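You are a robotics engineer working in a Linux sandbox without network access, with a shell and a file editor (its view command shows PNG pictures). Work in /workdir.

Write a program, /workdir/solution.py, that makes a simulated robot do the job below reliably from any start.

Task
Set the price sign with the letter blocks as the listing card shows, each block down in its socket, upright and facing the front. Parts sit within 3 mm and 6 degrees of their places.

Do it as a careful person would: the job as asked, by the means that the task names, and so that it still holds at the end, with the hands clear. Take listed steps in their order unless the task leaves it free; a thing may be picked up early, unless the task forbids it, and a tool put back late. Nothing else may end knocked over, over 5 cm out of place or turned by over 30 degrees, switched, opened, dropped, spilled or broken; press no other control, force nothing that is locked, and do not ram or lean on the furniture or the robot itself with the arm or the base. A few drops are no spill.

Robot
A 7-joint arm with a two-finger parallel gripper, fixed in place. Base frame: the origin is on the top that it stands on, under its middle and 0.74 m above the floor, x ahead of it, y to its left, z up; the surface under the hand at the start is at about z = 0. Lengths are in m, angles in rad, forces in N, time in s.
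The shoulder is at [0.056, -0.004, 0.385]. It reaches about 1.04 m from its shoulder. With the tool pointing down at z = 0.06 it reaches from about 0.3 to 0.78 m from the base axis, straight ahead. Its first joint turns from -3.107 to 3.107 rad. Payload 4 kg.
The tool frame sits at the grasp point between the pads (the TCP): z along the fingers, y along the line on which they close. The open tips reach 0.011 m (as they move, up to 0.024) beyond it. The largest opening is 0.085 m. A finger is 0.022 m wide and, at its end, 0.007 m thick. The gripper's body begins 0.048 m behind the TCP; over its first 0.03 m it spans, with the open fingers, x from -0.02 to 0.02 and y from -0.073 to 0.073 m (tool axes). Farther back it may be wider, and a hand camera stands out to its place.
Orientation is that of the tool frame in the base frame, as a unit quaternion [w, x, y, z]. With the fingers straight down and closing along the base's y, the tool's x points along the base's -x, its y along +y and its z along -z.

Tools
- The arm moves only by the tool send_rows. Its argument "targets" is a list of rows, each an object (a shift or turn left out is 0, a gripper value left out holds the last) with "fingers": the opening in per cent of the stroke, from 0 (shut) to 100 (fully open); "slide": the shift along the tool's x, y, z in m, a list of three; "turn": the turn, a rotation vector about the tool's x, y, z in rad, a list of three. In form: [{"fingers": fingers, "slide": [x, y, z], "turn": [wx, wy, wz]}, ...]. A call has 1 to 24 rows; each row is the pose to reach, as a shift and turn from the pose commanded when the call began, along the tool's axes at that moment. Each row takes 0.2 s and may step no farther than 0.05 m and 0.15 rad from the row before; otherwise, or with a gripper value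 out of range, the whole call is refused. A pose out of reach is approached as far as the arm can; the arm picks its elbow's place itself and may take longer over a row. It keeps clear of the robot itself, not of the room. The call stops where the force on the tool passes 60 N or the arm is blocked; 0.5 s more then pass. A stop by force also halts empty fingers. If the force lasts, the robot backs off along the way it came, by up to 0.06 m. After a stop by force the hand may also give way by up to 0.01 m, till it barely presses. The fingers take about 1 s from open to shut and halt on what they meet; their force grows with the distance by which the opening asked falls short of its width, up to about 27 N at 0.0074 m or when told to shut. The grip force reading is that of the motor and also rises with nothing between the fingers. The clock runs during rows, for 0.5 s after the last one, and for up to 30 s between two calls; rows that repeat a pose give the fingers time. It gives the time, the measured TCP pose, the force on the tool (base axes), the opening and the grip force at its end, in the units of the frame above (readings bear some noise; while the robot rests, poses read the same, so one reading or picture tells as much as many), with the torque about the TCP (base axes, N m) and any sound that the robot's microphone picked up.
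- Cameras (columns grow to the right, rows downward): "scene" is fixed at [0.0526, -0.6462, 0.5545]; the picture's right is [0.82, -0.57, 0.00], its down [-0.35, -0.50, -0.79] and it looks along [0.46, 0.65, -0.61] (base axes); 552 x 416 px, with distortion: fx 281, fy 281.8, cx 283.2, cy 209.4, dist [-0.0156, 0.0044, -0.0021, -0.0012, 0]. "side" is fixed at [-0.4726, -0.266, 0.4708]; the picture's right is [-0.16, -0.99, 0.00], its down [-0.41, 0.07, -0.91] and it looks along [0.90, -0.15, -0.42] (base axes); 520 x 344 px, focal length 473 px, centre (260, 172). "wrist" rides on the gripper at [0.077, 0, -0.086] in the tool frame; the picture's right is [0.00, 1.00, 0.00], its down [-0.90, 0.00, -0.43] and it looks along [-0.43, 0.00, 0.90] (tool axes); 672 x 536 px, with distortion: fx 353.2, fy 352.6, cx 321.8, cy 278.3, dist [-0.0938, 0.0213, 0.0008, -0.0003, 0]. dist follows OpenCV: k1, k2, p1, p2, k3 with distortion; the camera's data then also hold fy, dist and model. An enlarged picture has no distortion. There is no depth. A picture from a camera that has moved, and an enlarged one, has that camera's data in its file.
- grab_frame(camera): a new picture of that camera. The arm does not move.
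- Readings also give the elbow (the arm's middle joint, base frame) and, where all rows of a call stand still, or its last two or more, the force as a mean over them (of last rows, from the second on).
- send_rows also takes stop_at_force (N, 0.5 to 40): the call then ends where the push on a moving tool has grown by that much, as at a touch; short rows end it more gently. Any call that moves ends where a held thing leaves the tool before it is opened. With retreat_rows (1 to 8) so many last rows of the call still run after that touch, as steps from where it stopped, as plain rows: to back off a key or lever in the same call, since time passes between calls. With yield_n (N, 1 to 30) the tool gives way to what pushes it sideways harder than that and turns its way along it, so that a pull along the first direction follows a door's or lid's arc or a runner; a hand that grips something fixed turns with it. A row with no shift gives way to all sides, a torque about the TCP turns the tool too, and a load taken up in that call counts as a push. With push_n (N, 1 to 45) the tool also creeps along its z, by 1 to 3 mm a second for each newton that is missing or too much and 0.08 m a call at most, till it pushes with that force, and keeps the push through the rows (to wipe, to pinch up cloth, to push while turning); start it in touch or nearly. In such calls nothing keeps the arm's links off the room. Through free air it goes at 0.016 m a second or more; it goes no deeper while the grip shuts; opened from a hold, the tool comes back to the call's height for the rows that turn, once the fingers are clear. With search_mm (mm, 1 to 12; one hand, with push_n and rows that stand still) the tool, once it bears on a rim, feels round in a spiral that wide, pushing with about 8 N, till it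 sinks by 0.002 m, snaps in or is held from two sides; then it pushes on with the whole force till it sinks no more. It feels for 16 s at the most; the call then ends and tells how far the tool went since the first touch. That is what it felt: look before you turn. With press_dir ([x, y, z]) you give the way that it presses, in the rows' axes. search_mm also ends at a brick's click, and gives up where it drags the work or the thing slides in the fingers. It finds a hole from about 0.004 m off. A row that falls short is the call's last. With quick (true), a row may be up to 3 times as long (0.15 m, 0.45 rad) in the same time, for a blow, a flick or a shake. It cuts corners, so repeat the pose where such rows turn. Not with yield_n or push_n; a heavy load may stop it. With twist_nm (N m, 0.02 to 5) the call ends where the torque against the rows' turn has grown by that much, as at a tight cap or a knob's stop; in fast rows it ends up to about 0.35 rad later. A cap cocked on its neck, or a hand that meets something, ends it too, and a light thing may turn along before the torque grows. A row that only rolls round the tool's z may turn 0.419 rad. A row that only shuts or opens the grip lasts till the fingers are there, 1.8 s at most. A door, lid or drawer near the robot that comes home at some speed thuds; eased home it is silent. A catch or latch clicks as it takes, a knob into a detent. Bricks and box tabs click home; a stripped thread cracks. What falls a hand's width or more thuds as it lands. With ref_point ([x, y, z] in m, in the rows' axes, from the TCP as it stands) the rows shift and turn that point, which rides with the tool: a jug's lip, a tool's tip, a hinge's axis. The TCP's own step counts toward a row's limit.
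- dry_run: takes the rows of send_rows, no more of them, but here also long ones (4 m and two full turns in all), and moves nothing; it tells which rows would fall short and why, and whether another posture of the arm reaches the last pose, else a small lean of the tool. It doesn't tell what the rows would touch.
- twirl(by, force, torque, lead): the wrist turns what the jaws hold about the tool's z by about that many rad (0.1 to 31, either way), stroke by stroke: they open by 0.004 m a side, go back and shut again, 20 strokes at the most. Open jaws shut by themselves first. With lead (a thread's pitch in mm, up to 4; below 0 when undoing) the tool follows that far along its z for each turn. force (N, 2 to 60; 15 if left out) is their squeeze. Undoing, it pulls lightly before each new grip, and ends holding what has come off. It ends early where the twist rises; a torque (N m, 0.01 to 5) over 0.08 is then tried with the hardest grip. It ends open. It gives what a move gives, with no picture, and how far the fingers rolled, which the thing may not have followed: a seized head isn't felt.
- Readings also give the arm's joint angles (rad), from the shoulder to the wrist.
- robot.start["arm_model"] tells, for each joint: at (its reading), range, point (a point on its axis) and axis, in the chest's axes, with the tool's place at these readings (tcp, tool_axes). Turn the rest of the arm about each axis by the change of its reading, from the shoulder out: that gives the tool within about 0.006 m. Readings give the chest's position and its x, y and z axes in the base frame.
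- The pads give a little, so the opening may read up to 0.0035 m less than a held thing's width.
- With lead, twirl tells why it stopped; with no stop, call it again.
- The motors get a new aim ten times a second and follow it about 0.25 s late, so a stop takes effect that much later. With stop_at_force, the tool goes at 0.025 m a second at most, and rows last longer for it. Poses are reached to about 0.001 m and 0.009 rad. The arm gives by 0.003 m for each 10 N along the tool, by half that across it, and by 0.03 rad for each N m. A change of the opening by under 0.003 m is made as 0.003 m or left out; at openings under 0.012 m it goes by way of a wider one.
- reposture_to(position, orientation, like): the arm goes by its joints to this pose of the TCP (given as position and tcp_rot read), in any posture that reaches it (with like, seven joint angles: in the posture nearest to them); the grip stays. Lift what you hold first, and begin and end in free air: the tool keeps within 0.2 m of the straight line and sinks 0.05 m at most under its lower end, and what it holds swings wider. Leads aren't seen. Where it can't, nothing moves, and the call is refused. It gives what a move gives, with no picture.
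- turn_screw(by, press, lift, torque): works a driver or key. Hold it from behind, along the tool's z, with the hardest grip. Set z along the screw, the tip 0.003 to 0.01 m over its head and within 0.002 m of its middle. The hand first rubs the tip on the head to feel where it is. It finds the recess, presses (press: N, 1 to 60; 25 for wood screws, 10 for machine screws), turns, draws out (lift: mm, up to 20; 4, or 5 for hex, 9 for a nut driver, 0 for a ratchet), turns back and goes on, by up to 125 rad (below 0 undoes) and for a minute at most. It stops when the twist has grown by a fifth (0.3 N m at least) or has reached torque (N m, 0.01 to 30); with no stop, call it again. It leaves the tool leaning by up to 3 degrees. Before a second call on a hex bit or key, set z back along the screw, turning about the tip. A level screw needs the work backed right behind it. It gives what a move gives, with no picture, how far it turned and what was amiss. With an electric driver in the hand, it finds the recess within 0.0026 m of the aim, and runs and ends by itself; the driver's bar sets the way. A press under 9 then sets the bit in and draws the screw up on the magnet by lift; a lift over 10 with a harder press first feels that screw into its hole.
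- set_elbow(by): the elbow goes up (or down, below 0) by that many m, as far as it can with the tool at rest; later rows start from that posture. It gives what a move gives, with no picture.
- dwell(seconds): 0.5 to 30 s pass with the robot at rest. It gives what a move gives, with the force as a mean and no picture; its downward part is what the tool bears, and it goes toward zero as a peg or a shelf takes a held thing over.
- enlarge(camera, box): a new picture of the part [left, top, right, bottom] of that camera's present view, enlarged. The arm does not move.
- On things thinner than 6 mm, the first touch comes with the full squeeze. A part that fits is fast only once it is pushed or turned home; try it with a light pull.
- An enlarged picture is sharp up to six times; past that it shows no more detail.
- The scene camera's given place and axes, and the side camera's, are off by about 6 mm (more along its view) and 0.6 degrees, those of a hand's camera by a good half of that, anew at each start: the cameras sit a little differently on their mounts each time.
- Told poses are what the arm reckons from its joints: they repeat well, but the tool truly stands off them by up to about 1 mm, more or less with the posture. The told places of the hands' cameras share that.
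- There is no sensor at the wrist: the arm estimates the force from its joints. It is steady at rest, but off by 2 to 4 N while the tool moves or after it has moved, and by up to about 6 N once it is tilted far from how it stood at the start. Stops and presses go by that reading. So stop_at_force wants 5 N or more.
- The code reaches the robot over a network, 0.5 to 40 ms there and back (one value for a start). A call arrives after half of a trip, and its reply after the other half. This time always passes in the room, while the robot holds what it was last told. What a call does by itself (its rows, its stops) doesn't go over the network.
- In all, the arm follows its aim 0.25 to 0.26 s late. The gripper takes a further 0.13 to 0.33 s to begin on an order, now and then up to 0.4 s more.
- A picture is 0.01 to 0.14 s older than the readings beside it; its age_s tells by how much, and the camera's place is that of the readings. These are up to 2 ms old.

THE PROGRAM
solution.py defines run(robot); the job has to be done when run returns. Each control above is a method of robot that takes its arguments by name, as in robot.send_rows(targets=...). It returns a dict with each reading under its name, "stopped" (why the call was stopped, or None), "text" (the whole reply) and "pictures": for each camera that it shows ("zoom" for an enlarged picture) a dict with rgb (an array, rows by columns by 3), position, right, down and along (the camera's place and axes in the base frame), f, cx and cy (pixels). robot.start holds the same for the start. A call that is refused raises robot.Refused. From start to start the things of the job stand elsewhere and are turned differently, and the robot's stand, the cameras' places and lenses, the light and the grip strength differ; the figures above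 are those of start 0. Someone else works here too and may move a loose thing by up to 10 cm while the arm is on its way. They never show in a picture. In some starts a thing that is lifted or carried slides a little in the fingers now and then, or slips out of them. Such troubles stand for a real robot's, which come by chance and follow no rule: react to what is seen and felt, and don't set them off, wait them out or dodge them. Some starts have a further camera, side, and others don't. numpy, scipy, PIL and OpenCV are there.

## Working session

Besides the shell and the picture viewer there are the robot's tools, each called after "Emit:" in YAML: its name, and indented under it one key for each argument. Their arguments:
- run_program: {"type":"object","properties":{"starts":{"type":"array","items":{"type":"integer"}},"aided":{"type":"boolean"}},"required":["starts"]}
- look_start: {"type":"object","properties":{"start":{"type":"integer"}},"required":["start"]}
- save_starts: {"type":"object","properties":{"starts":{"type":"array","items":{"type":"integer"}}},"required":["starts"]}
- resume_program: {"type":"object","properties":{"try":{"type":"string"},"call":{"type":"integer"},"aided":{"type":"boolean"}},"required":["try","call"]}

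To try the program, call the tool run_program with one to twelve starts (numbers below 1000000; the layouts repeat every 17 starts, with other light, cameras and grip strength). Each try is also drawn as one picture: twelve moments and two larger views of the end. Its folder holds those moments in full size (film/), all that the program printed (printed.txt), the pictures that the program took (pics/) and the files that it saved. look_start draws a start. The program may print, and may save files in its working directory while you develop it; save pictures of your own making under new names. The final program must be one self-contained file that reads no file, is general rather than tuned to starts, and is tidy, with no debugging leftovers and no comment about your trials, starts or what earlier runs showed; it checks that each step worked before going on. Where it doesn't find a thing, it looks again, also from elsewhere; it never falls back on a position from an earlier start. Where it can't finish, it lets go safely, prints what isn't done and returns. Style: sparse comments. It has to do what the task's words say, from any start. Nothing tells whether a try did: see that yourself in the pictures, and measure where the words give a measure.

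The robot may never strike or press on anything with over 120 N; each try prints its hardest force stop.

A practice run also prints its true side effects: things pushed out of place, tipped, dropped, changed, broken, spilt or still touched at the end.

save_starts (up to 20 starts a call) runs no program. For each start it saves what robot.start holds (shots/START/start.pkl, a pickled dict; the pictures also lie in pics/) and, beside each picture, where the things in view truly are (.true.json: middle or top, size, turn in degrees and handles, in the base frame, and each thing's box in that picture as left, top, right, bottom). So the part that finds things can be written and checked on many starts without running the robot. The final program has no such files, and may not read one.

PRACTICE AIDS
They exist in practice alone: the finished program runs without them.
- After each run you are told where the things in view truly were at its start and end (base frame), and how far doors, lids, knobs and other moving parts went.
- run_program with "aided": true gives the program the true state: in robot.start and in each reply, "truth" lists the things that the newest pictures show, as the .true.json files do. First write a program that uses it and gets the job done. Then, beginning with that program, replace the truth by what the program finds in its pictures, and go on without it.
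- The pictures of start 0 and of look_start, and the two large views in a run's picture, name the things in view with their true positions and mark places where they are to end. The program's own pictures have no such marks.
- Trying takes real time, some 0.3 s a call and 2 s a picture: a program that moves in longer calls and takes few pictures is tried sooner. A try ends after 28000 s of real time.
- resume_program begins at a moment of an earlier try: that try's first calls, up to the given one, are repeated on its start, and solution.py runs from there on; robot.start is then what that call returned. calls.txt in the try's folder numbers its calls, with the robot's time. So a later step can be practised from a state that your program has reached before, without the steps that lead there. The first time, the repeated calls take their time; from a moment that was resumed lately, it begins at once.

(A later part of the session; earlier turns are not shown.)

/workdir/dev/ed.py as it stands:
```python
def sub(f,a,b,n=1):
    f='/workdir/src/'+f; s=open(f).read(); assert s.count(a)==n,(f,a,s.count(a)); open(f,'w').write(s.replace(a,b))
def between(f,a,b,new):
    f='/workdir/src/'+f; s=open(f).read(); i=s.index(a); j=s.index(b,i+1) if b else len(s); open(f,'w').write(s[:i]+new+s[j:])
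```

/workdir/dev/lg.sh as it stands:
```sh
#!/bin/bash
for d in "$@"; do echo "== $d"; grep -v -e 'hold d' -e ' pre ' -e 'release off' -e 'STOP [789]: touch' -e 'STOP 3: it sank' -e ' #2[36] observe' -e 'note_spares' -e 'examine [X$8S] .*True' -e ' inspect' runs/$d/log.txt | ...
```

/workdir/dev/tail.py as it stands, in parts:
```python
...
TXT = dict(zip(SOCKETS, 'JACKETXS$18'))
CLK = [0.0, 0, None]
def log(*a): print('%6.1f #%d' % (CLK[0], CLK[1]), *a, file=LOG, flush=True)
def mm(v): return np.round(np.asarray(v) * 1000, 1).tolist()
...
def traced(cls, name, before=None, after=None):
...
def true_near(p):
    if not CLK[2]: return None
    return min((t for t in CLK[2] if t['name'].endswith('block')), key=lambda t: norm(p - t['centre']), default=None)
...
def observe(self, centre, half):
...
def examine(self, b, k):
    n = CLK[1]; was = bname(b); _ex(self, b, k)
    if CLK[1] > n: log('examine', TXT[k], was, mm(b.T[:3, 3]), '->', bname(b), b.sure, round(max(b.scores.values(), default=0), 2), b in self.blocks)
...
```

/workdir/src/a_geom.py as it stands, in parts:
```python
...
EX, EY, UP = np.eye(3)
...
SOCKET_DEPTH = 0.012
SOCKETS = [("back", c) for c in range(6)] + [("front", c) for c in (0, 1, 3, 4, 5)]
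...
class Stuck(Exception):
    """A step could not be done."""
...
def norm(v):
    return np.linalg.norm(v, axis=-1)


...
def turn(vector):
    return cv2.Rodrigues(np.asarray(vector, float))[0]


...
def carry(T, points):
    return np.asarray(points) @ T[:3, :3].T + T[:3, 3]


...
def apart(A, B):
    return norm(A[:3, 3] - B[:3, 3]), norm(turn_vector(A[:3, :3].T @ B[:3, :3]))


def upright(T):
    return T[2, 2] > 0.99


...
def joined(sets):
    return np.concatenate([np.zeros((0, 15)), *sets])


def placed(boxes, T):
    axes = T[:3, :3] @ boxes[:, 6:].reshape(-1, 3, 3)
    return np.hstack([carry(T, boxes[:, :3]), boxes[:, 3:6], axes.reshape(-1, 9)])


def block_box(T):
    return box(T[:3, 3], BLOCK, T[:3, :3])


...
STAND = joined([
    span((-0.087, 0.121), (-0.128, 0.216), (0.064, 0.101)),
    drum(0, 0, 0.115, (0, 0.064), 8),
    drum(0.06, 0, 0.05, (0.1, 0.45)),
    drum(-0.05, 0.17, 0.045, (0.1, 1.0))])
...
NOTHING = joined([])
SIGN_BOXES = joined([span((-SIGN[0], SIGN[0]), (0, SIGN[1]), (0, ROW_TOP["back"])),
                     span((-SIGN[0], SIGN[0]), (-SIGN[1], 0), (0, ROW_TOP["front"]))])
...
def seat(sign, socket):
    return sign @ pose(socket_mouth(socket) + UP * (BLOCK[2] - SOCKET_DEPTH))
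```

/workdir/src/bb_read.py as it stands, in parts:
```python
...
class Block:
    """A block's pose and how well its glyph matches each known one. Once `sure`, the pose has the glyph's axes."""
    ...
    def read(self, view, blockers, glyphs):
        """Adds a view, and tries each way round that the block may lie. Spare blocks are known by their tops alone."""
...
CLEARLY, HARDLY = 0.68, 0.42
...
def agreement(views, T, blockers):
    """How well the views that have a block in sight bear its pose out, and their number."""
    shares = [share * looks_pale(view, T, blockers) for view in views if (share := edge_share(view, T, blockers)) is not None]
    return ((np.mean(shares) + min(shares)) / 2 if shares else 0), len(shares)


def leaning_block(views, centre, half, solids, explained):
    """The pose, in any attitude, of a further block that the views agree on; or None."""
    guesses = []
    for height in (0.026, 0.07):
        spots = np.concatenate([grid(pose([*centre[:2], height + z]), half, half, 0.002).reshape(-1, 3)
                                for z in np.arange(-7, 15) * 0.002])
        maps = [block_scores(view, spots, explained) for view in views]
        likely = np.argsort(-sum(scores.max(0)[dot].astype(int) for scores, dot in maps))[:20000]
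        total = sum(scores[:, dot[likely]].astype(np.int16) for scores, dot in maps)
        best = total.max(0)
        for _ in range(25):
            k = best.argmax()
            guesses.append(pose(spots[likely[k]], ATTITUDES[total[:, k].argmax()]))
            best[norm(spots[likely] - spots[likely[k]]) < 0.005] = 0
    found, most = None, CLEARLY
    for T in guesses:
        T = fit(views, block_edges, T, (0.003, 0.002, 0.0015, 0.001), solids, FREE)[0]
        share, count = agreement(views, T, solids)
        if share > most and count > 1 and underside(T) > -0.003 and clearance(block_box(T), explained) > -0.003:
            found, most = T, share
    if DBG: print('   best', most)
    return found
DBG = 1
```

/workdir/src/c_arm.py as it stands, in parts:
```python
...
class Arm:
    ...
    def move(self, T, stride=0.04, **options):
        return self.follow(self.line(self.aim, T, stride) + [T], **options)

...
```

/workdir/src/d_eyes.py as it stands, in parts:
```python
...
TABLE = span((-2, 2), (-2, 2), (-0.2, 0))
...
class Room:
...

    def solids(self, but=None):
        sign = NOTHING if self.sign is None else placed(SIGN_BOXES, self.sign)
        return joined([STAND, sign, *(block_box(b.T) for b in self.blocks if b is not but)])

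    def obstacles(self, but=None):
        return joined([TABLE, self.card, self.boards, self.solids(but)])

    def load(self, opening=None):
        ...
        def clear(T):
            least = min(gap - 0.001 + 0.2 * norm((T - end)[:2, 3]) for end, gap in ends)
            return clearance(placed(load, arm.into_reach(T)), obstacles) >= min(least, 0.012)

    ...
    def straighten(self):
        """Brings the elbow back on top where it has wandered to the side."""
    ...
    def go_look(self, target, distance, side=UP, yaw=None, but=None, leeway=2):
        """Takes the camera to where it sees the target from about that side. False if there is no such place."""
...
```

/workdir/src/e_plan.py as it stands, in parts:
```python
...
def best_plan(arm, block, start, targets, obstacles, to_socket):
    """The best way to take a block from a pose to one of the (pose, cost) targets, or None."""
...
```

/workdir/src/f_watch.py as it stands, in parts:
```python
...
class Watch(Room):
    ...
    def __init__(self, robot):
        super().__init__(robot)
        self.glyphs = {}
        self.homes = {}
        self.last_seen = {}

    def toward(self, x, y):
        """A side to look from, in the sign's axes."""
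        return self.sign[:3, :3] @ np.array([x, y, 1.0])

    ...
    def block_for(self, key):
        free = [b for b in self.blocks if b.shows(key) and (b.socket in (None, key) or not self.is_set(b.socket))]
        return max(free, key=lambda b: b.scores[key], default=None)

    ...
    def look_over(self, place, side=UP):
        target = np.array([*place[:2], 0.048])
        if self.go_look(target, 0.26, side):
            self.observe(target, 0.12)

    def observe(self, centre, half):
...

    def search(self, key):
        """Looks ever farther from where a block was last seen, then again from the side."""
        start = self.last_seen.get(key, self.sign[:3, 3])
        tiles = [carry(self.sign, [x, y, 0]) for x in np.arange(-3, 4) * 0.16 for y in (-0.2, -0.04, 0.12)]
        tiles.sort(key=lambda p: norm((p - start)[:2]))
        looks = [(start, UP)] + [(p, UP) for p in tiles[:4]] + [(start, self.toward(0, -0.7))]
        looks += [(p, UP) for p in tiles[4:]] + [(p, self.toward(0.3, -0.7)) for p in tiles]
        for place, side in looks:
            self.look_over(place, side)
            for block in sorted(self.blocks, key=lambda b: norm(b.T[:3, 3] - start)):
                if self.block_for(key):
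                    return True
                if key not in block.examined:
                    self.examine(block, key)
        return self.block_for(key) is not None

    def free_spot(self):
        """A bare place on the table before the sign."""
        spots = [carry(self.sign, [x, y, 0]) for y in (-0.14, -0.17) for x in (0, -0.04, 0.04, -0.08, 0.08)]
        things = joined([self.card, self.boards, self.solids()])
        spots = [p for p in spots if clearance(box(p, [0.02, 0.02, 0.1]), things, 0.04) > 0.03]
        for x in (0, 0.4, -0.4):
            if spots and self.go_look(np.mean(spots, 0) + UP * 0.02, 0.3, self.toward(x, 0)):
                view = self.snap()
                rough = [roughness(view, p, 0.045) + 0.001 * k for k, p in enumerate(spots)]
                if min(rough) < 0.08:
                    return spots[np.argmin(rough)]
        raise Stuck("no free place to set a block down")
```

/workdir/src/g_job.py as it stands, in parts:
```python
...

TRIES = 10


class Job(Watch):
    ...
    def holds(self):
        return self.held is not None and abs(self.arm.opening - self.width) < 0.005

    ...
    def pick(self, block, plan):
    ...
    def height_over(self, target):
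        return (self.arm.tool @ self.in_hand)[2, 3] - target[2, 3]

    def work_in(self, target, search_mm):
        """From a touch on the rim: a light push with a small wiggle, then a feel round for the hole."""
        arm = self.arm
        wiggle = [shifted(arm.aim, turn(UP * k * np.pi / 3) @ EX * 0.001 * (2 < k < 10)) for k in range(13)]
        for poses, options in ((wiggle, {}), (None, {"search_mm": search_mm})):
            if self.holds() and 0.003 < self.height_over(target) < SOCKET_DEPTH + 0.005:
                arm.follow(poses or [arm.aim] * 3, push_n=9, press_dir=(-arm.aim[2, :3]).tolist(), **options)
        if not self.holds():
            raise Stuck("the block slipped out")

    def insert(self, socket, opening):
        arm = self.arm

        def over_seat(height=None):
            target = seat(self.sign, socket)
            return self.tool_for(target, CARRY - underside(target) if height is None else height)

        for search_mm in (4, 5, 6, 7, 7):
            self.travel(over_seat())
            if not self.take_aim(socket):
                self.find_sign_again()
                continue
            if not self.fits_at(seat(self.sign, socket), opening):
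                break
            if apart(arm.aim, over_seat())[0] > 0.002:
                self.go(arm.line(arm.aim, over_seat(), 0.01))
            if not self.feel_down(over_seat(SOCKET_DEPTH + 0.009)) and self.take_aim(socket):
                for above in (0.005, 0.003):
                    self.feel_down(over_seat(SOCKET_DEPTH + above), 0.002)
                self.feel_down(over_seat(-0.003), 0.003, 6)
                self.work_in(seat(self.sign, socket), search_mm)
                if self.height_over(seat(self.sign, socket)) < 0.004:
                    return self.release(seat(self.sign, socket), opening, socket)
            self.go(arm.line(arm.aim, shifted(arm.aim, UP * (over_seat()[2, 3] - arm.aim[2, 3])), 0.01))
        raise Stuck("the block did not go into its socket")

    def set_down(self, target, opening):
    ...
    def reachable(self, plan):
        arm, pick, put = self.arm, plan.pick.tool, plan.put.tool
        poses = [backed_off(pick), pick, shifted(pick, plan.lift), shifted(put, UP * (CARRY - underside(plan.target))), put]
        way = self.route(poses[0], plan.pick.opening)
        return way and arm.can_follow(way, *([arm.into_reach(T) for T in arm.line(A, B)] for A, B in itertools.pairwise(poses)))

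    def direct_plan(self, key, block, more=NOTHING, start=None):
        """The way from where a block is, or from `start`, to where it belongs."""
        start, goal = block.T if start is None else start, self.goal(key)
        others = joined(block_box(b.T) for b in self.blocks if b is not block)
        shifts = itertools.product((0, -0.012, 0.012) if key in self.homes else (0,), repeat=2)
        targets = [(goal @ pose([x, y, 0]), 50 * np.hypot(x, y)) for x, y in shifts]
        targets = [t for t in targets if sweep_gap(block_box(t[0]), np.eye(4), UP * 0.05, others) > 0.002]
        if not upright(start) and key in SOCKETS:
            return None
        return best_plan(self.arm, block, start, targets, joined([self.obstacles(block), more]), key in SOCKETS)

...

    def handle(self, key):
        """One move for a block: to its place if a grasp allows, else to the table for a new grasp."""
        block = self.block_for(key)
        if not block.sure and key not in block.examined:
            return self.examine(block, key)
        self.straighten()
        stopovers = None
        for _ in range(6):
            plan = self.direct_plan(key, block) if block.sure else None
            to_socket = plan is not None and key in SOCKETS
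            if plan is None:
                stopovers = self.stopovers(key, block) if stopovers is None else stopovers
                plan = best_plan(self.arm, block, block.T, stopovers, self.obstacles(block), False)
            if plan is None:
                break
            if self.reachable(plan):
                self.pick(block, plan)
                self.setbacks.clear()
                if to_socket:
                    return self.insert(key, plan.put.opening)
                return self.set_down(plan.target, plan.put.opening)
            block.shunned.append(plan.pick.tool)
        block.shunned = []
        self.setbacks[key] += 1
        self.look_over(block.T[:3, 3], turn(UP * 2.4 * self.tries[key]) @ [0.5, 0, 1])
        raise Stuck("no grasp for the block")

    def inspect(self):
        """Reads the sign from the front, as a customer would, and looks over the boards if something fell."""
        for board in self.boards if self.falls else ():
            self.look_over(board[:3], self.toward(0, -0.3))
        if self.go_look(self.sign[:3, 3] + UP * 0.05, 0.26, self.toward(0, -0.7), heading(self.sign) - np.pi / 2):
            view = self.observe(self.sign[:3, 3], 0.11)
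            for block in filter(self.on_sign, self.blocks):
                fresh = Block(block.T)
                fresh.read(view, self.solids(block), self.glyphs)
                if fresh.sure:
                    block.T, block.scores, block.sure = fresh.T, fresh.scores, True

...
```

```bash
cd /workdir; awk '$1>437 && $1<622' runs/013_start17/log.txt | grep -v note_spares | cut -c1-190; grep -h 'hold d' runs/01[02]_*/log.txt | awk '{gsub(/[\[\],]/," "); d=sqrt($5^2+$6^2+$7^2); r=sqrt($9^2+$10^2+$11^2); if (d>2||r>40||/SAME/) print}' | cut -c1-200 | head -30
```

```text
 437.5 #324 search -> False
 437.5 #325 pick J to [276, -298, 50] up c1.05 tilt 22>22 roll 8>9 w24
 447.9 #330   pre [4.3, 0.3, 25.7] true [4.3, -0.3, 25.8] up [-385.7, -3.3, -922.6]
 453.5 #334   hold d [-0.1, -0.2, -0.4] rot [0.2, 0.0, -2.7]  ('err', [1.0, -0.3, -0.9], 0, 'true', [3.2, 0.1, 26.2])
 457.8 #337 DROP J [280.4, -301.3, 103.6] 0.0248
 458.8 #338 STOP 2: touch F [0.2, 1.1, -0.6] [280.4, -301.2, 103.4]
 461.0 #341   hold d [0.0, 0.8, 24.1] rot [-1.1, 0.0, 19.6]  ('err', [-9.9, -3.0, 11.7], 16, 'true', [14.1, 3.6, 37.7])
 464.7 #344   hold d [-0.0, -0.5, -0.1] rot [0.0, -0.0, 20.9]  ('err', [-10.0, -3.1, 11.7], 15, 'true', [14.2, 3.2, 37.6])
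 469.1 #347 STOP 6: touch F [1.2, 1.0, 0.8] [287.8, -307.5, 104.6]
 472.2 #348 PUSH None [287.7, -309.3, 104.0] [1.6, 1.0, 9.0]
 488.9 #349 PUSH 5 [292.6, -306.0, 99.0] [-1.9, 2.0, 7.2]
 488.9 #349 release off [2.8, 4.4, 1.6]
 492.1 #352 observe [276.1, -297.6, 50.3] gone [('J', [275.7, -297.8, 50.4])] new J(290,-304,63)1.00
 492.1 #353 pick J to [276, -298, 50] up c0.01 tilt 0>0 roll 14>12 w24
 499.3 #358   pre [0.2, -0.1, 26.4] true [-0.2, -0.7, 26.8] up [-1.2, 2.5, -1000.0]
 502.9 #362   hold d [-0.0, 0.3, 0.6] rot [1.1, 0.0, -13.0]  ('err', [0.4, -0.4, 0.3], 0, 'true', [-0.2, 0.7, 26.6])
 505.3 #364   hold d [-0.0, -0.2, 0.3] rot [-0.1, -0.0, -1.8]  ('err', [-0.1, -0.3, 0.2], 0, 'true', [0.3, 0.3, 27.1])
 511.2 #369 DROP J [275.3, -297.5, 84.8] 0.0239
 512.2 #370 STOP 2: touch F [-0.2, 0.2, -0.1] [275.2, -297.4, 84.8]
 515.4 #371 PUSH None [275.5, -297.7, 84.8] [-1.7, 1.3, 10.0]
 532.0 #372 PUSH 4 [275.9, -300.0, 83.8] [1.5, 3.6, 3.7]
 534.7 #375   hold d [0.0, 0.0, 4.7] rot [0.1, 0.0, 9.0]  ('err', [0.7, 0.1, 0.2], 1, 'true', [-0.4, -0.1, 31.8])
 534.7 #375   sign True [-2.1, -2.4, 0.2] -2.2
 537.8 #378   hold d [0.0, -0.0, -0.4] rot [0.5, -0.0, 1.9]  ('err', [0.9, 0.4, -0.8], 1, 'true', [-0.7, -0.4, 32.4])
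 541.9 #381 STOP 4: touch F [-0.1, 0.8, -2.1] [273.4, -299.9, 94.1]
 545.0 #382 PUSH None [273.6, -300.3, 83.4] [-1.5, 2.2, 9.2]
 545.0 #382 release off [0.4, -0.7, 0.9]
 548.2 #386 pick S to [251, -371, 29] up c1.82 tilt 30>30 roll -7>15 w24
 556.7 #391   pre [4.4, 0.1, 24.8] true [4.2, 0.0, 25.0] up [-500.7, -1.2, -865.6]
 563.1 #395   hold d [-0.0, 0.3, 0.1] rot [-2.7, -0.0, -10.2]  ('err', [0.9, 0.7, -0.7], 0, 'true', [3.5, -0.3, 25.5])
 566.3 #397   hold d [0.0, -0.3, -0.0] rot [-1.4, -0.0, 1.9]  ('err', [0.6, -0.2, 0.0], 0, 'true', [3.8, 0.3, 24.8])
 571.5 #400 STOP 9: touch F [0.2, 1.0, -0.3] [256.8, -376.1, 52.9]
 571.5 #400 release off [0.4, 0.0, 0.4]
 574.1 #404 pick X to [228, -350, 29] up c0.84 tilt 8>8 roll 4>25 w24
 583.0 #409   pre [-0.6, -0.2, 24.6] true [-1.3, -0.5, 24.9] up [128.3, -0.9, -991.7]
 589.8 #413   hold d [-0.0, -0.0, 0.5] rot [-0.1, 0.0, -2.0]  ('err', [1.2, -0.3, -0.7], 0, 'true', [-1.8, 0.3, 25.8])
 593.0 #415   hold d [-0.0, -0.2, 0.5] rot [-0.2, 0.0, -2.3]  ('err', [0.9, -0.1, 0.1], 0, 'true', [-1.5, -0.1, 25.5])
 597.6 #418 STOP 7: touch F [-0.6, -0.8, -0.4] [225.3, -348.6, 58.4]
 600.8 #419 PUSH None [225.5, -348.8, 58.2] [0.3, 1.1, 8.8]
 617.5 #420 PUSH 4 [229.0, -350.9, 58.0] [-1.0, 6.0, 6.0]
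 617.5 #420 release off [3.8, 0.8, 3.8]
 620.7 #423   sign True [4.1, 0.1, 0.2] 22.5
 620.7 #424 pick $ to [300, -410, 29] up c0.69 tilt 7>7 roll 18>104 w24
 291.0 #193   hold d  0.0  -0.1  2.1  rot  2.1  0.0  5.8   ('err'   0.3  0.6  1.5   0  'true'   -0.7  -0.6  26.2 )
 345.9 #233   hold d  0.0  0.0  0.0  rot  0.0  0.0  0.0  SAME ('err'   2.7  -1.2  -4.3   1  'true'   5.2  1.2  34.7 )
 282.0 #187   hold d  -0.0  0.7  4.1  rot  1.7  0.0  -10.1   ('err'   -0.1  -0.3  -0.1   0  'true'   0.1  1.0  29.9 )
  79.3 #47   hold d  0.0  0.5  2.7  rot  1.0  -0.0  1.7   ('err'   -1.0  -0.0  0.4   1  'true'   -0.3  0.5  29.6 )
 347.0 #212   hold d  0.0  0.6  2.0  rot  -0.0  -0.0  -11.1   ('err'   -2.6  0.4  0.8   0  'true'   -6.0  0.2  29.9 )
 428.0 #266   hold d  -0.0  0.3  2.3  rot  3.6  0.0  4.1   ('err'   -2.0  -0.2  0.3   0  'true'   1.5  0.5  27.1 )
```

```bash
cd /workdir; PYTHONPATH=dev python3 - <<'E'
from ed import *
sub('bb_read.py',"    if DBG: print('   best', most)\n    return found\nDBG = 1\n","    return found\n\n")
sub('d_eyes.py','''    def solids(self, but=None):
        sign = NOTHING if self.sign is None else placed(SIGN_BOXES, self.sign)
        return joined([STAND, sign, *(block_box(b.T) for b in self.blocks if b is not but)])

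    def obstacles(self, but=None):
        return joined([TABLE, self.card, self.boards, self.solids(but)])
''','''    def block_boxes(self, *but):
        return joined(block_box(b.T) for b in self.blocks if b not in but)

    def solids(self, *but):
        sign = NOTHING if self.sign is None else placed(SIGN_BOXES, self.sign)
        return joined([STAND, sign, self.block_boxes(*but)])

    def obstacles(self, *but):
        return joined([TABLE, self.card, self.boards, self.solids(*but)])
''')
sub('f_watch.py','''        self.last_seen = {}
''','''        self.last_seen = {}
        self.unsearched = {}
''')
sub('f_watch.py','''        if self.go_look(target, 0.26, side):
            self.observe(target, 0.12)
''','''        return self.observe(target, 0.12) if self.go_look(target, 0.26, side) else None
''')
between('f_watch.py','    def search(self, key):','    def free_spot','''    def comb(self, place, thorough):
        """Looks at a place from three sides and keeps the new blocks that all views agree on, however they lean."""
        known = list(self.blocks)
        views = [self.look_over(place)]
        if not thorough and all(b in known for b in self.blocks):
            return
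        views += [self.look_over(place, self.toward(x, -0.3)) for x in (0.6, -0.6)]
        views = [view for view in views if view]
        self.blocks = [b for b in self.blocks if b in known or agreement(views, b.T, self.solids(b))[0] > CLEARLY]
        for _ in range(2 * (len(views) > 1)):
            T = leaning_block(views, place, 0.11, self.solids(), joined([STAND, self.card, self.block_boxes()]))
            if T is None:
                break
            block = Block(T)
            for view in views:
                block.read(view, self.solids(), self.glyphs)
            self.blocks.append(block)

    def search(self, key):
        """Looks ever farther from where a block was last seen, going on where it was interrupted."""
        start = self.last_seen.get(key, self.sign[:3, 3])
        tiles = [carry(self.sign, [x, y, 0]) for x in np.arange(-3, 4) * 0.16 for y in (-0.2, -0.04, 0.12)]
        tiles.sort(key=lambda p: norm((p - start)[:2]))
        looks = self.unsearched.setdefault(key, [(start, True), *((p, False) for p in tiles[:6]), *((p, True) for p in tiles)])
        while looks and not self.block_for(key):
            self.comb(*looks.pop(0))
            for block in sorted(self.blocks, key=lambda b: norm(b.T[:3, 3] - start)):
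                if not self.block_for(key) and key not in block.examined:
                    self.examine(block, key)
            for block in self.blocks:
                # A fallen block that hides its glyphs is taken for the lost one until it has been moved and read.
                if not (self.block_for(key) or upright(block.T) or any(map(block.shows, self.glyphs))):
                    block.scores = {key: 1.0}
        del self.unsearched[key]
        return self.block_for(key) is not None

''')
sub('g_job.py','''        for poses, options in ((wiggle, {}), (None, {"search_mm": search_mm})):
            if self.holds() and 0.003 < self.height_over(target) < SOCKET_DEPTH + 0.005:''','''        for least, poses, options in ((0.003, wiggle, {}), (ENTERED, None, {"search_mm": search_mm})):
            if self.holds() and least < self.height_over(target) < SOCKET_DEPTH + 0.005:''')
sub('g_job.py','TRIES = 10\n','TRIES = 10\nENTERED = 0.007\n')
sub('g_job.py','if self.height_over(seat(self.sign, socket)) < 0.004:','if self.height_over(seat(self.sign, socket)) < ENTERED:')
sub('g_job.py','for search_mm in (4, 5, 6, 7, 7):','for search_mm in (4, 5, 6, 7):')
sub('g_job.py','''        raise Stuck("the block did not go into its socket")''','''        self.tries[socket] += 2
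        raise Stuck("the block did not go into its socket")''')
sub('g_job.py','''        others = joined(block_box(b.T) for b in self.blocks if b is not block)
''','''        others = self.block_boxes(block)
''')
between('g_job.py','    def handle(self, key):','    def inspect(self):','''    def move(self, key, aside=False):
        """One move for a block: to its place if a grasp allows, else to the table. False if there is no grasp."""
        block, stopovers = self.block_for(key), None
        for _ in range(6):
            plan = self.direct_plan(key, block) if block.sure and not aside else None
            to_socket = plan is not None and key in SOCKETS
            if plan is None:
                stopovers = self.stopovers(key, block) if stopovers is None else stopovers
                plan = best_plan(self.arm, block, block.T, stopovers, self.obstacles(block), False)
            if plan is None:
                break
            if self.reachable(plan):
                self.pick(block, plan)
                self.setbacks.clear()
                self.unsearched.clear()
                if to_socket:
                    self.insert(key, plan.put.opening)
                else:
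                    self.set_down(plan.target, plan.put.opening)
                return True
            block.shunned.append(plan.pick.tool)
        block.shunned = []
        return False

    def hindrances(self, block):
        """The keys of the fewest loose neighbours that keep the hand from a block."""
        near = {key: other for key in self.glyphs if (other := self.block_for(key)) not in (None, block)
                and not other.socket and apart(other.T, block.T)[0] < 0.1}
        for keys in (keys for count in range(3) for keys in itertools.combinations(near, count)):
            if best_plan(self.arm, block, block.T, [(block.T, 0)], self.obstacles(block, *map(near.get, keys)), False):
                yield from keys
                if len(keys) != 1:
                    return

    def handle(self, key):
        block = self.block_for(key)
        if not block.sure and key not in block.examined:
            return self.examine(block, key)
        self.straighten()
        if self.move(key):
            return
        self.setbacks[key] += 1
        for other in self.hindrances(block):
            self.tries[other] += 1
            if self.tries[other] < TRIES // 2 and self.move(other, aside=other in self.homes):
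                return
        self.look_over(block.T[:3, 3], turn(UP * 2.4 * self.tries[key]) @ [0.5, 0, 1])
        raise Stuck("no grasp for the block")

''')
E
cat >> dev/tail.py <<'E'
class TimeUp(BaseException): pass
LIMIT = [1700]
_st = Job.step
def step(self, keys):
    if CLK[0] > LIMIT[0]: log('TIME LIMIT'); self.tries.update({k: 99 for k in keys}); return
    return _st(self, keys)
Job.step = step
_lb = leaning_block
def leaning_block(views, centre, half, solids, explained):
    T = _lb(views, centre, half, solids, explained)
    if T is not None:
        t = true_near(T[:3, 3]); log('  leaning', mm(T[:3, 3]), 'tilt', round(np.degrees(np.arccos(abs(T[2, 2])))), t and (t['name'], mm(T[:3, 3] - t['centre']), t['tilt']))
    return T
traced(Watch, 'comb', lambda s, p, t: (np.round(p[:2] * 1e3).tolist(), t))
_hi = Job.hindrances
def hindrances(self, b):
    for k in _hi(self, b): log('hindrance', TXT[k]); yield k
Job.hindrances = hindrances
E
sed -i '/^class TimeUp/d' dev/tail.py
dev/mk.sh dev/tail.py dev/tail_drop.py
```

```text
2014 solution.py
```

Emit:
run_program:
  starts: [17,14,15,16]
  aided: true

```text
start 17: the program ran to its end; ended at 1069 s after 580 calls; force stops 0; side effects: none; picture: runs/014_start17/film.png
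truly, at the start (base frame, m): price sign base middle [0.308, -0.373, 0.022], turned -42.0 degrees; letter j block middle [0.166, -0.142, 0.027], turned -39.0 degrees; letter a block middle [0.469, -0.446, 0.027], turned -43.0 degrees; letter c block middle [0.557, -0.441, 0.027], turned -131.0 degrees; letter k block middle [0.253, -0.139, 0.027], turned -42.0 degrees; letter e block middle [0.078, -0.145, 0.027], turned -133.0 degrees; letter t block middle [0.474, -0.534, 0.027], turned -41.0 degrees; letter x block middle [0.562, -0.528, 0.027], turned -43.0 degrees; letter s block middle [0.163, -0.055, 0.027], turned -45.0 degrees; dollar sign block middle [0.168, -0.23, 0.027], turned -134.0 degrees; digit one block middle [0.603, -0.482, 0.027], turned -133.0 degrees; digit eight block middle [0.428, -0.493, 0.027], turned -43.0 degrees; letter m block middle [0.123, -0.188, 0.027], turned -45.0 degrees; letter r block middle [0.211, -0.185, 0.027], turned -135.0 degrees; first block board middle [0.166, -0.142, 0.004], turned -43.0 degrees
truly, at the end (base frame, m): price sign base middle [0.308, -0.373, 0.022], turned -42.0 degrees; letter j block middle [0.276, -0.298, 0.051], turned -42.0 degrees; letter a block middle [0.298, -0.318, 0.051], turned -42.0 degrees; letter c block middle [0.32, -0.338, 0.051], turned -42.0 degrees; letter k block middle [0.342, -0.358, 0.051], turned -42.0 degrees; letter e block middle [0.365, -0.378, 0.051], turned -42.0 degrees; letter t block middle [0.386, -0.398, 0.051], turned -42.0 degrees; letter x block middle [0.229, -0.348, 0.029], turned -42.0 degrees; letter s block middle [0.252, -0.368, 0.029], turned -42.0 degrees; dollar sign block middle [0.297, -0.409, 0.029], turned -42.0 degrees; digit one block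 middle [0.319, -0.429, 0.029], turned -43.0 degrees; digit eight block middle [0.341, -0.449, 0.029], turned -42.0 degrees; letter d block middle [0.51, -0.4, 0.027], turned 47.0 degrees; letter r block middle [0.211, -0.185, 0.027], turned -135.0 degrees; digit three block middle [0.515, -0.487, 0.027], turned 51.0 degrees; second block board middle [0.515, -0.487, 0.004], turned -42.0 degrees
Looking again: the block slipped out.
Looking again: the block slipped out.
Looking again: the arm stopped on its way (stopped in row 5: the held thing left the tool; the commanded pose is now the measured one).
Looking again: the arm stopped on its way (dropped).
Looking again: the arm stopped on its way (dropped).
The sign is set as the card shows.

start 14: the program ran to its end; ended at 530 s after 347 calls; force stops 0; side effects: none; picture: runs/014_start14/film.png
truly, at the start (base frame, m): price sign base middle [0.491, -0.018, 0.022], turned -3.0 degrees; letter j block middle [0.228, 0.007, 0.027], turned 2.0 degrees; letter a block middle [0.66, 0.003, 0.027], turned -9.0 degrees; letter c block middle [0.73, 0.056, 0.027], turned -97.0 degrees; letter k block middle [0.291, 0.067, 0.027], turned -1.0 degrees; letter e block middle [0.164, -0.054, 0.027], turned -92.0 degrees; letter t block middle [0.713, -0.067, 0.027], turned -8.0 degrees; letter x block middle [0.783, -0.014, 0.027], turned -9.0 degrees; letter s block middle [0.167, 0.07, 0.027], turned -4.0 degrees; dollar sign block middle [0.288, -0.057, 0.027], turned -93.0 degrees; digit one block middle [0.792, 0.047, 0.027], turned -99.0 degrees; digit eight block middle [0.652, -0.059, 0.027], turned -9.0 degrees; letter m block middle [0.226, -0.055, 0.027], turned -4.0 degrees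; letter r block middle [0.29, 0.005, 0.027], turned -93.0 degrees
truly, at the end (base frame, m): price sign base middle [0.491, -0.019, 0.022], turned -3.0 degrees; letter j block middle [0.418, 0.019, 0.051], turned -3.0 degrees; letter a block middle [0.448, 0.018, 0.051], turned -3.0 degrees; letter c block middle [0.478, 0.016, 0.051], turned -3.0 degrees; letter k block middle [0.508, 0.014, 0.051], turned -2.0 degrees; letter e block middle [0.538, 0.013, 0.051], turned -3.0 degrees; letter t block middle [0.568, 0.011, 0.051], turned -3.0 degrees; letter x block middle [0.415, -0.049, 0.029], turned -4.0 degrees; letter s block middle [0.444, -0.051, 0.029], turned -4.0 degrees; dollar sign block middle [0.504, -0.054, 0.029], turned -3.0 degrees; digit one block middle [0.534, -0.055, 0.029], turned -4.0 degrees; digit eight block middle [0.564, -0.057, 0.029], turned -3.0 degrees; letter r block middle [0.29, 0.005, 0.027], turned -93.0 degrees; letter d block middle [0.669, 0.064, 0.027], turned 80.0 degrees; digit three block middle [0.722, -0.006, 0.027], turned 84.0 degrees; second block board middle [0.722, -0.006, 0.004], turned -8.0 degrees
Looking again: the arm stopped on its way (dropped).
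Looking again: the arm stopped on its way (stopped in row 6: the held thing left the tool; the commanded pose is now the measured one).
Looking again: the block slipped out.
Looking again: the arm stopped on its way (dropped).
The sign is set as the card shows.

start 15: the program ran to its end; ended at 591 s after 386 calls; force stops 0; side effects: none; picture: runs/014_start15/film.png
truly, at the start (base frame, m): price sign base middle [0.475, 0.017, 0.022], turned -9.0 degrees; letter j block middle [0.24, 0.02, 0.027], turned 7.0 degrees; letter a block middle [0.658, 0.017, 0.027], turned -8.0 degrees; letter c block middle [0.727, 0.072, 0.027], turned -96.0 degrees; letter k block middle [0.298, 0.085, 0.027], turned 4.0 degrees; letter e block middle [0.182, -0.045, 0.027], turned -87.0 degrees; letter t block middle [0.713, -0.052, 0.027], turned -7.0 degrees; letter x block middle [0.781, 0.003, 0.027], turned -8.0 degrees; letter s block middle [0.175, 0.078, 0.027], turned 1.0 degrees; dollar sign block middle [0.305, -0.038, 0.027], turned -88.0 degrees; digit one block middle [0.788, 0.064, 0.027], turned -98.0 degrees; digit eight block middle [0.651, -0.044, 0.027], turned -8.0 degrees; letter d block middle [0.665, 0.079, 0.027], turned 81.0 degrees; digit three block middle [0.72, 0.01, 0.027], turned 85.0 degrees; second block board middle [0.72, 0.01, 0.004], turned -7.0 degrees; letter l block middle [0.774, -0.059, 0.027], turned -10.0 degrees
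truly, at the end (base frame, m): price sign base middle [0.475, 0.017, 0.022], turned -9.0 degrees; letter j block middle [0.407, 0.063, 0.051], turned -10.0 degrees; letter a block middle [0.436, 0.058, 0.051], turned -10.0 degrees; letter c block middle [0.466, 0.053, 0.051], turned -9.0 degrees; letter k block middle [0.496, 0.048, 0.051], turned -9.0 degrees; letter e block middle [0.525, 0.043, 0.051], turned -9.0 degrees; letter t block middle [0.554, 0.039, 0.051], turned -9.0 degrees; letter x block middle [0.396, -0.004, 0.029], turned -10.0 degrees; letter s block middle [0.425, -0.009, 0.029], turned -9.0 degrees; dollar sign block middle [0.485, -0.019, 0.029], turned -9.0 degrees; digit one block middle [0.514, -0.024, 0.029], turned -9.0 degrees; digit eight block middle [0.544, -0.028, 0.029], turned -10.0 degrees; letter r block middle [0.302, 0.024, 0.027], turned -88.0 degrees; letter d block middle [0.665, 0.079, 0.027], turned 81.0 degrees; letter m block middle [0.243, -0.042, 0.027], turned 1.0 degrees; first block board middle [0.24, 0.02, 0.004], turned 3.0 degrees
Looking again: the block slipped out.
Looking again: the arm stopped on its way (dropped).
Looking again: the arm stopped on its way (dropped).
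Looking again: the arm stopped on its way (dropped).
Looking again: the arm stopped on its way (stopped in row 5: the held thing left the tool; the commanded pose is now the measured one).
The sign is set as the card shows.

start 16: the program ran to its end; ended at 536 s after 353 calls; force stops 0; side effects: none; picture: runs/014_start16/film.png
truly, at the start (base frame, m): price sign base middle [0.478, -0.005, 0.022], turned -5.0 degrees; letter j block middle [0.235, 0.021, 0.027], turned 5.0 degrees; letter a block middle [0.668, 0.016, 0.027], turned -1.0 degrees; letter c block middle [0.73, 0.078, 0.027], turned -90.0 degrees; letter k block middle [0.296, 0.084, 0.027], turned 2.0 degrees; letter e block middle [0.174, -0.042, 0.027], turned -89.0 degrees; letter t block middle [0.73, -0.046, 0.027], turned 0.0 degrees; letter x block middle [0.792, 0.016, 0.027], turned -1.0 degrees; letter s block middle [0.172, 0.082, 0.027], turned -1.0 degrees; dollar sign block middle [0.298, -0.04, 0.027], turned -90.0 degrees; digit one block middle [0.792, 0.078, 0.027], turned -91.0 degrees; digit eight block middle [0.668, -0.046, 0.027], turned -2.0 degrees; listing card middle [0.502, 0.29, 0.133], turned 2.0 degrees; letter d block middle [0.668, 0.078, 0.027], turned 88.0 degrees; letter r block middle [0.297, 0.022, 0.027], turned -90.0 degrees; digit five block middle [0.234, 0.083, 0.027], turned -2.0 degrees
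truly, at the end (base frame, m): price sign base middle [0.478, -0.005, 0.022], turned -5.0 degrees; letter j block middle [0.406, 0.035, 0.051], turned -4.0 degrees; letter a block middle [0.436, 0.032, 0.051], turned -5.0 degrees; letter c block middle [0.466, 0.03, 0.051], turned -5.0 degrees; letter k block middle [0.496, 0.027, 0.051], turned -5.0 degrees; letter e block middle [0.526, 0.025, 0.051], turned -5.0 degrees; letter t block middle [0.555, 0.023, 0.051], turned -4.0 degrees; letter x block middle [0.4, -0.033, 0.029], turned -5.0 degrees; letter s block middle [0.428, -0.141, 0.019], turned 40.0 degrees; dollar sign block middle [0.49, -0.04, 0.029], turned -5.0 degrees; digit one block middle [0.52, -0.043, 0.029], turned -5.0 degrees; digit eight block middle [0.549, -0.046, 0.029], turned -5.0 degrees; letter r block middle [0.297, 0.022, 0.027], turned -90.0 degrees; letter d block middle [0.668, 0.078, 0.027], turned 88.0 degrees; letter m block middle [0.236, -0.041, 0.027], turned -1.0 degrees; digit three block middle [0.73, 0.016, 0.027], turned 92.0 degrees
Looking again: the block slipped out.
Looking again: the arm stopped on its way (dropped).
Looking again: the arm stopped on its way (dropped).
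Looking again: the arm stopped on its way (dropped).
Not done: front row, place 2.
```

```bash
cd /workdir; W=220 dev/lg.sh 014_start16 | grep -v ' #3[0-3] observe' | sed -n 3,70p
```

```text
  30.7 #24 observe [236.0, 17.9, 48.0] gone [] new J(235,20,27)1.00 ?~(173,19,27)0.68 E(175,-43,27)1.00 S~(172,81,27)1.00 ?~(237,-42,27)0.70 ?~(297,22,27)0.68 ?~(234,82,27)0.86 $~(299,-40,27)1.00 K(296,84,27)1.00
  61.8 #43 pick 1 to [520, -43, 29] up c0.61 tilt 7>8 roll -7>96 w24
  88.9 #58 STOP 4: touch F [1.4, -0.6, 0.9] [520.1, -45.2, 66.3]
  92.0 #59 PUSH None [520.2, -45.6, 55.8] [-3.1, -0.2, 10.7]
  95.3 #63 pick E to [526, 25, 51] up c1.64 tilt 30>30 roll 10>64 w24
 123.7 #81 pick J to [406, 34, 51] up c1.04 tilt 22>23 roll -1>-7 w24
 144.3 #93 DROP J [411.9, 34.5, 97.9] 0.0
 144.3 #93 STUCK step the block slipped out
 146.9 #95 search J
 146.9 #95 comb ([412.0, 34.0], True)
 149.3 #98 observe [411.9, 34.5, 48.0] gone [] new J(406,34,51)1.00
 149.3 #98 search -> True
 149.3 #99 pick S to [431, -36, 29] up c1.82 tilt 30>30 roll -17>1 w24
 166.6 #109 DROP S [438.8, -36.3, 127.8] 0.0
 166.6 #109 STUCK step the arm stopped on its way (dropped)
 167.9 #110 search S
 167.9 #110 comb ([439.0, -36.0], True)
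 170.3 #113 observe [438.8, -36.3, 48.0] gone [] new ?~(430,-36,29)0.52
 180.3 #120 observe [438.8, -36.3, 48.0] gone [('?', [430.2, -35.5, 28.9])] new S~_(431,-24,34)0.99
 180.3 #120 search -> True
 195.1 #126 free_spot -> [426.6, -141.7, 0.3]
 195.1 #127 pick S to [427, -142, 19] up c3.34 tilt 37>52 roll -39>103 w24
 212.3 #138 DROP S [417.6, -136.1, 126.7] 0.0
 212.3 #138 STUCK step the arm stopped on its way (dropped)
 213.7 #139 search S
 213.7 #139 comb ([418.0, -136.0], True)
 216.0 #142 observe [417.6, -136.1, 48.0] gone [] new ?~_(413,-187,12)0.00
 227.1 #149 search -> True
 245.4 #156 free_spot -> [544.6, -180.5, -0.1]
 245.4 #157 pick S to [545, -181, 19] up c3.24 tilt 38>52 roll -53>92 w24
 264.6 #168 DROP S [500.3, -197.1, 125.8] 0.0
 264.6 #168 STUCK step the arm stopped on its way (dropped)
 266.1 #169 search S
 266.1 #169 comb ([500.0, -197.0], True)
 268.9 #172 observe [500.3, -197.1, 48.0] gone [] new S~_(427,-159,12)1.00
 279.8 #179 search -> True
 291.0 #182 free_spot -> [544.6, -180.5, -0.1]
 291.0 #183 pick S to [545, -181, 12] LYING c12.23 tilt 0>0 roll 27>16 w24
 311.4 #194 STOP 6: touch F [1.4, -0.3, 0.7] [552.9, -181.0, 32.1]
 318.9 #200 free_spot -> [427.2, -141.6, -0.1]
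 318.9 #201 pick S to [427, -142, 19] up c5.88 tilt 37>52 roll 26>-17 w24
 339.5 #212 STOP 6: touch F [-0.3, -0.1, 0.7] [440.2, -155.3, 36.2]
 342.3 #216 pick X to [400, -33, 29] up c1.15 tilt 7>7 roll -3>2 w24
 369.9 #234 pick $ to [490, -41, 29] up c1.72 tilt 15>15 roll -62>1 w24
 398.0 #252 pick 8 to [550, -46, 29] up c0.33 tilt 0>0 roll 4>1 w24
 421.1 #270 pick C to [466, 29, 51] up c0.20 tilt 0>0 roll -6>81 w24
 444.8 #288 pick A to [436, 32, 51] up c0.00 tilt 0>0 roll -2>-10 w24
 465.1 #302 STOP 4: touch F [1.0, -0.5, -1.7] [436.8, 32.4, 87.9]
 468.2 #303 PUSH None [436.6, 32.0, 76.8] [-0.2, -0.5, 8.9]
 471.6 #307 pick K to [496, 27, 52] up c0.39 tilt 8>8 roll -15>-7 w24
 493.5 #325 pick T to [556, 22, 51] up c0.00 tilt 0>0 roll 4>-7 w24
 515.9 #342   sign True [0.9, 0.2, 0.8] 0.7
 520.7 #344 JOINTS [-1.627, 0.88, -1.222, 2.306, 0.595, 0.843, 1.641]
 535.8 #353   sign True [-0.7, 0.5, -1.3] 1.4
 535.8 #353 END real 403
```

```bash
cd /workdir; W=170 dev/lg.sh 014_start17 | grep -v ' #3[0-3] observe' | sed -n 4,100p
```

```text
  79.5 #47 JOINTS [1.239, -1.073, 1.395, 1.473, 1.08, 1.772, -0.853]
  79.5 #48 pick 1 to [320, -429, 29] up c0.71 tilt 8>8 roll -2>111 w24
  82.8 #49 JOINTS [2.049, -1.473, 1.717, 0.841, 1.463, 1.414, -0.501]
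  84.7 #51 JOINTS [2.058, -1.532, 1.709, 0.819, 1.508, 1.384, -0.485]
  87.0 #52 JOINTS [2.073, -1.578, 1.724, 0.775, 1.524, 1.344, -0.459]
  88.3 #54 JOINTS [2.073, -1.576, 1.724, 0.775, 1.522, 1.346, -0.459]
  90.2 #55 JOINTS [2.077, -1.468, 1.693, 0.766, 1.468, 1.445, -0.445]
  94.0 #56 JOINTS [1.354, -1.504, 1.534, 1.628, 1.388, 1.534, 0.995]
  95.3 #58 JOINTS [1.354, -1.529, 1.557, 1.634, 1.415, 1.511, 0.993]
  96.0 #59 JOINTS [1.354, -1.529, 1.557, 1.634, 1.415, 1.511, 0.993]
  97.3 #60 JOINTS [1.354, -1.529, 1.557, 1.634, 1.415, 1.511, 0.993]
  97.3 #60 DROP 1 [318.3, -429.3, 112.1] 0.0
  97.3 #60 STUCK step the block slipped out
  98.6 #61 JOINTS [1.354, -1.529, 1.557, 1.634, 1.415, 1.511, 0.993]
  98.6 #61 search 1
  98.6 #61 comb ([318.0, -429.0], True)
 102.6 #62 JOINTS [1.902, -0.855, 3.002, 1.613, -0.021, 0.733, 1.997]
 105.3 #63 JOINTS [1.545, -0.501, 2.567, 1.468, 0.279, 1.25, 0.782]
 110.7 #64 JOINTS [1.239, -1.072, 1.398, 1.471, 1.077, 1.772, -0.85]
 112.8 #66 JOINTS [1.271, -1.222, 1.497, 1.984, 1.365, 1.436, -1.159]
 112.8 #67 observe [318.3, -429.3, 48.0] gone [] new 1_(322,-415,34)1.00
 116.7 #68 JOINTS [1.707, -0.525, 2.656, 1.97, 0.445, 0.585, -0.365]
 118.6 #69 JOINTS [1.553, -0.501, 2.58, 1.463, 0.271, 1.255, -0.183]
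 122.3 #70 JOINTS [1.239, -1.072, 1.395, 1.473, 1.082, 1.772, -0.848]
 124.5 #72 JOINTS [1.789, -1.325, 1.88, 0.737, 1.007, 1.969, -0.408]
 124.5 #73 observe [318.3, -429.3, 48.0] gone [('1', [321.9, -414.7, 33.4])] new ?~(320,-426,41)0.88
 127.8 #74 JOINTS [1.988, -1.122, 2.843, 0.721, 0.241, 1.772, -0.08]
 129.7 #75 JOINTS [1.548, -0.503, 2.574, 1.463, 0.271, 1.257, -0.185]
 133.4 #76 JOINTS [1.241, -1.072, 1.4, 1.47, 1.077, 1.772, -0.848]
 133.4 #76   leaning [318.4, -424.9, 36.7] tilt 13 ('digit one block', [0.4, 0.1, 0.7], 15)
 133.4 #76 search -> True
 143.8 #77 JOINTS [1.574, -0.497, 2.611, 1.459, 0.255, 1.255, -0.173]
 144.7 #78 JOINTS [1.571, -0.492, 2.609, 1.47, 0.258, 1.246, -0.176]
 148.4 #79 JOINTS [1.237, -1.073, 1.395, 1.475, 1.08, 1.77, -0.846]
 151.4 #80 JOINTS [1.576, -0.494, 2.618, 1.463, 0.25, 1.25, -0.166]
 152.3 #81 JOINTS [1.574, -0.496, 2.616, 1.463, 0.251, 1.251, -0.166]
 156.1 #82 JOINTS [1.239, -1.073, 1.395, 1.473, 1.079, 1.77, -0.846]
 158.1 #84 JOINTS [1.023, -1.222, 1.471, 1.946, 1.349, 1.466, -1.131]
 158.1 #85 free_spot -> [215.1, -476.9, -0.1]
 158.1 #86 pick 1 to [215, -477, 19] up c0.60 tilt 13>0 roll -78>-15 w24
 161.9 #87 JOINTS [1.386, -1.297, 1.751, 2.011, 1.635, 1.297, -2.611]
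 163.1 #89 JOINTS [1.389, -1.36, 1.808, 1.995, 1.714, 1.265, -2.588]
 165.2 #90 JOINTS [1.401, -1.414, 1.855, 1.972, 1.78, 1.243, -2.594]
 166.6 #92 JOINTS [1.401, -1.414, 1.855, 1.972, 1.78, 1.243, -2.594]
 168.3 #93 JOINTS [1.379, -1.286, 1.742, 1.965, 1.607, 1.29, -2.527]
 170.8 #94 JOINTS [1.182, -1.367, 1.689, 1.681, 1.382, 1.435, -1.223]
 173.1 #96 JOINTS [1.187, -1.405, 1.728, 1.689, 1.428, 1.398, -1.237]
 173.8 #97 JOINTS [1.187, -1.405, 1.728, 1.689, 1.426, 1.398, -1.237]
 175.1 #98 JOINTS [1.187, -1.405, 1.728, 1.689, 1.428, 1.398, -1.237]
 175.1 #98 DROP 1 [214.7, -477.9, 102.9] 0.0
 175.1 #98 STUCK step the block slipped out
 176.4 #99 JOINTS [1.187, -1.405, 1.728, 1.689, 1.428, 1.398, -1.237]
 177.5 #100 JOINTS [1.183, -1.386, 1.695, 1.686, 1.405, 1.429, -1.232]
 177.5 #100 search 1
 177.5 #100 comb ([215.0, -478.0], True)
 180.8 #101 JOINTS [1.703, -0.82, 2.929, 1.665, 0.253, 0.681, -0.435]
 183.0 #102 JOINTS [1.501, -0.517, 2.487, 1.468, 0.325, 1.264, -0.367]
 186.4 #103 JOINTS [1.241, -1.072, 1.396, 1.473, 1.082, 1.775, -0.848]
 188.4 #105 JOINTS [1.042, -1.23, 1.494, 1.979, 1.365, 1.438, -1.157]
 188.4 #106 observe [214.7, -477.9, 48.0] gone [] new ?~_(185,-479,12)0.00
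 192.3 #107 JOINTS [1.606, -0.501, 2.845, 1.962, 0.253, 0.559, -0.183]
 194.0 #108 JOINTS [1.532, -0.506, 2.545, 1.468, 0.293, 1.255, -0.209]
 197.6 #109 JOINTS [1.239, -1.073, 1.395, 1.475, 1.082, 1.77, -0.848]
 199.6 #111 JOINTS [1.56, -1.328, 1.874, 0.73, 1.014, 1.976, -0.403]
 202.8 #113 JOINTS [1.778, -1.122, 2.911, 0.712, 0.192, 1.775, -0.051]
 204.6 #114 JOINTS [1.52, -0.517, 2.517, 1.457, 0.307, 1.271, -0.216]
 208.1 #115 JOINTS [1.241, -1.072, 1.4, 1.468, 1.077, 1.772, -0.85]
 212.7 #117 JOINTS [0.756, -1.21, 1.67, 1.787, 0.967, 1.026, -2.478]
 213.6 #118 JOINTS [0.757, -1.21, 1.669, 1.789, 0.967, 1.028, -2.477]
 213.6 #119 search -> True
 224.8 #120 JOINTS [1.395, -0.637, 3.039, 1.759, -0.541, 0.829, -1.166]
 228.3 #121 JOINTS [1.532, -0.503, 2.548, 1.473, 0.288, 1.25, -0.995]
 231.9 #122 JOINTS [1.237, -1.072, 1.395, 1.477, 1.08, 1.768, -0.852]
 235.0 #123 JOINTS [1.616, -0.485, 2.683, 1.463, 0.22, 1.244, -0.141]
 235.9 #124 JOINTS [1.595, -0.49, 2.649, 1.463, 0.237, 1.248, -0.155]
 239.8 #125 JOINTS [1.241, -1.072, 1.398, 1.473, 1.082, 1.772, -0.85]
 241.7 #127 JOINTS [1.192, -1.25, 1.529, 1.695, 1.365, 1.485, -0.96]
 241.7 #128 free_spot -> [274.5, -530.8, 0.0]
 241.7 #129 pick 1 to [274, -531, 19] up c3.25 tilt 38>52 roll -78>-92 w24
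 247.4 #130 JOINTS [0.618, -1.684, 1.656, 1.669, 1.138, 1.112, -2.11]
 248.2 #131 JOINTS [0.618, -1.684, 1.655, 1.667, 1.136, 1.114, -2.108]
 249.6 #133 JOINTS [0.648, -1.731, 1.688, 1.681, 1.203, 1.059, -2.15]
 251.7 #134 JOINTS [0.679, -1.763, 1.726, 1.676, 1.243, 1.012, -2.168]
 253.0 #136 JOINTS [0.679, -1.761, 1.726, 1.676, 1.243, 1.012, -2.168]
 254.4 #137 STOP 5: the held thing left the tool F [0.1, -1.1, 1.0] [160.5, -480.8, 93.8]
 254.4 #137 JOINTS [0.679, -1.663, 1.648, 1.712, 1.166, 1.063, -2.224]
 254.4 #137 STUCK step the arm stopped on its way (stopped in row 5: the held thing left the tool; the commanded pose is now the measured one)
 255.7 #138 JOINTS [0.679, -1.663, 1.648, 1.712, 1.166, 1.063, -2.224]
 257.0 #139 JOINTS [0.644, -1.623, 1.611, 1.702, 1.108, 1.114, -2.19]
 257.0 #139 search 1
 257.0 #139 comb ([160.0, -481.0], True)
 261.5 #140 JOINTS [1.199, -0.939, 2.978, 1.682, -0.677, 0.855, -0.749]
 265.4 #141 JOINTS [1.559, -0.497, 2.59, 1.466, 0.267, 1.25, -0.85]
 269.1 #142 JOINTS [1.237, -1.072, 1.396, 1.475, 1.08, 1.768, -0.848]
 271.3 #144 JOINTS [0.922, -1.23, 1.475, 2.018, 1.363, 1.45, -1.182]
 271.3 #145 observe [160.5, -480.8, 48.0] gone [] new ?~_(183,-478,12)0.00
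 275.1 #146 JOINTS [1.408, -0.496, 2.723, 2.002, 0.374, 0.559, -0.297]
```

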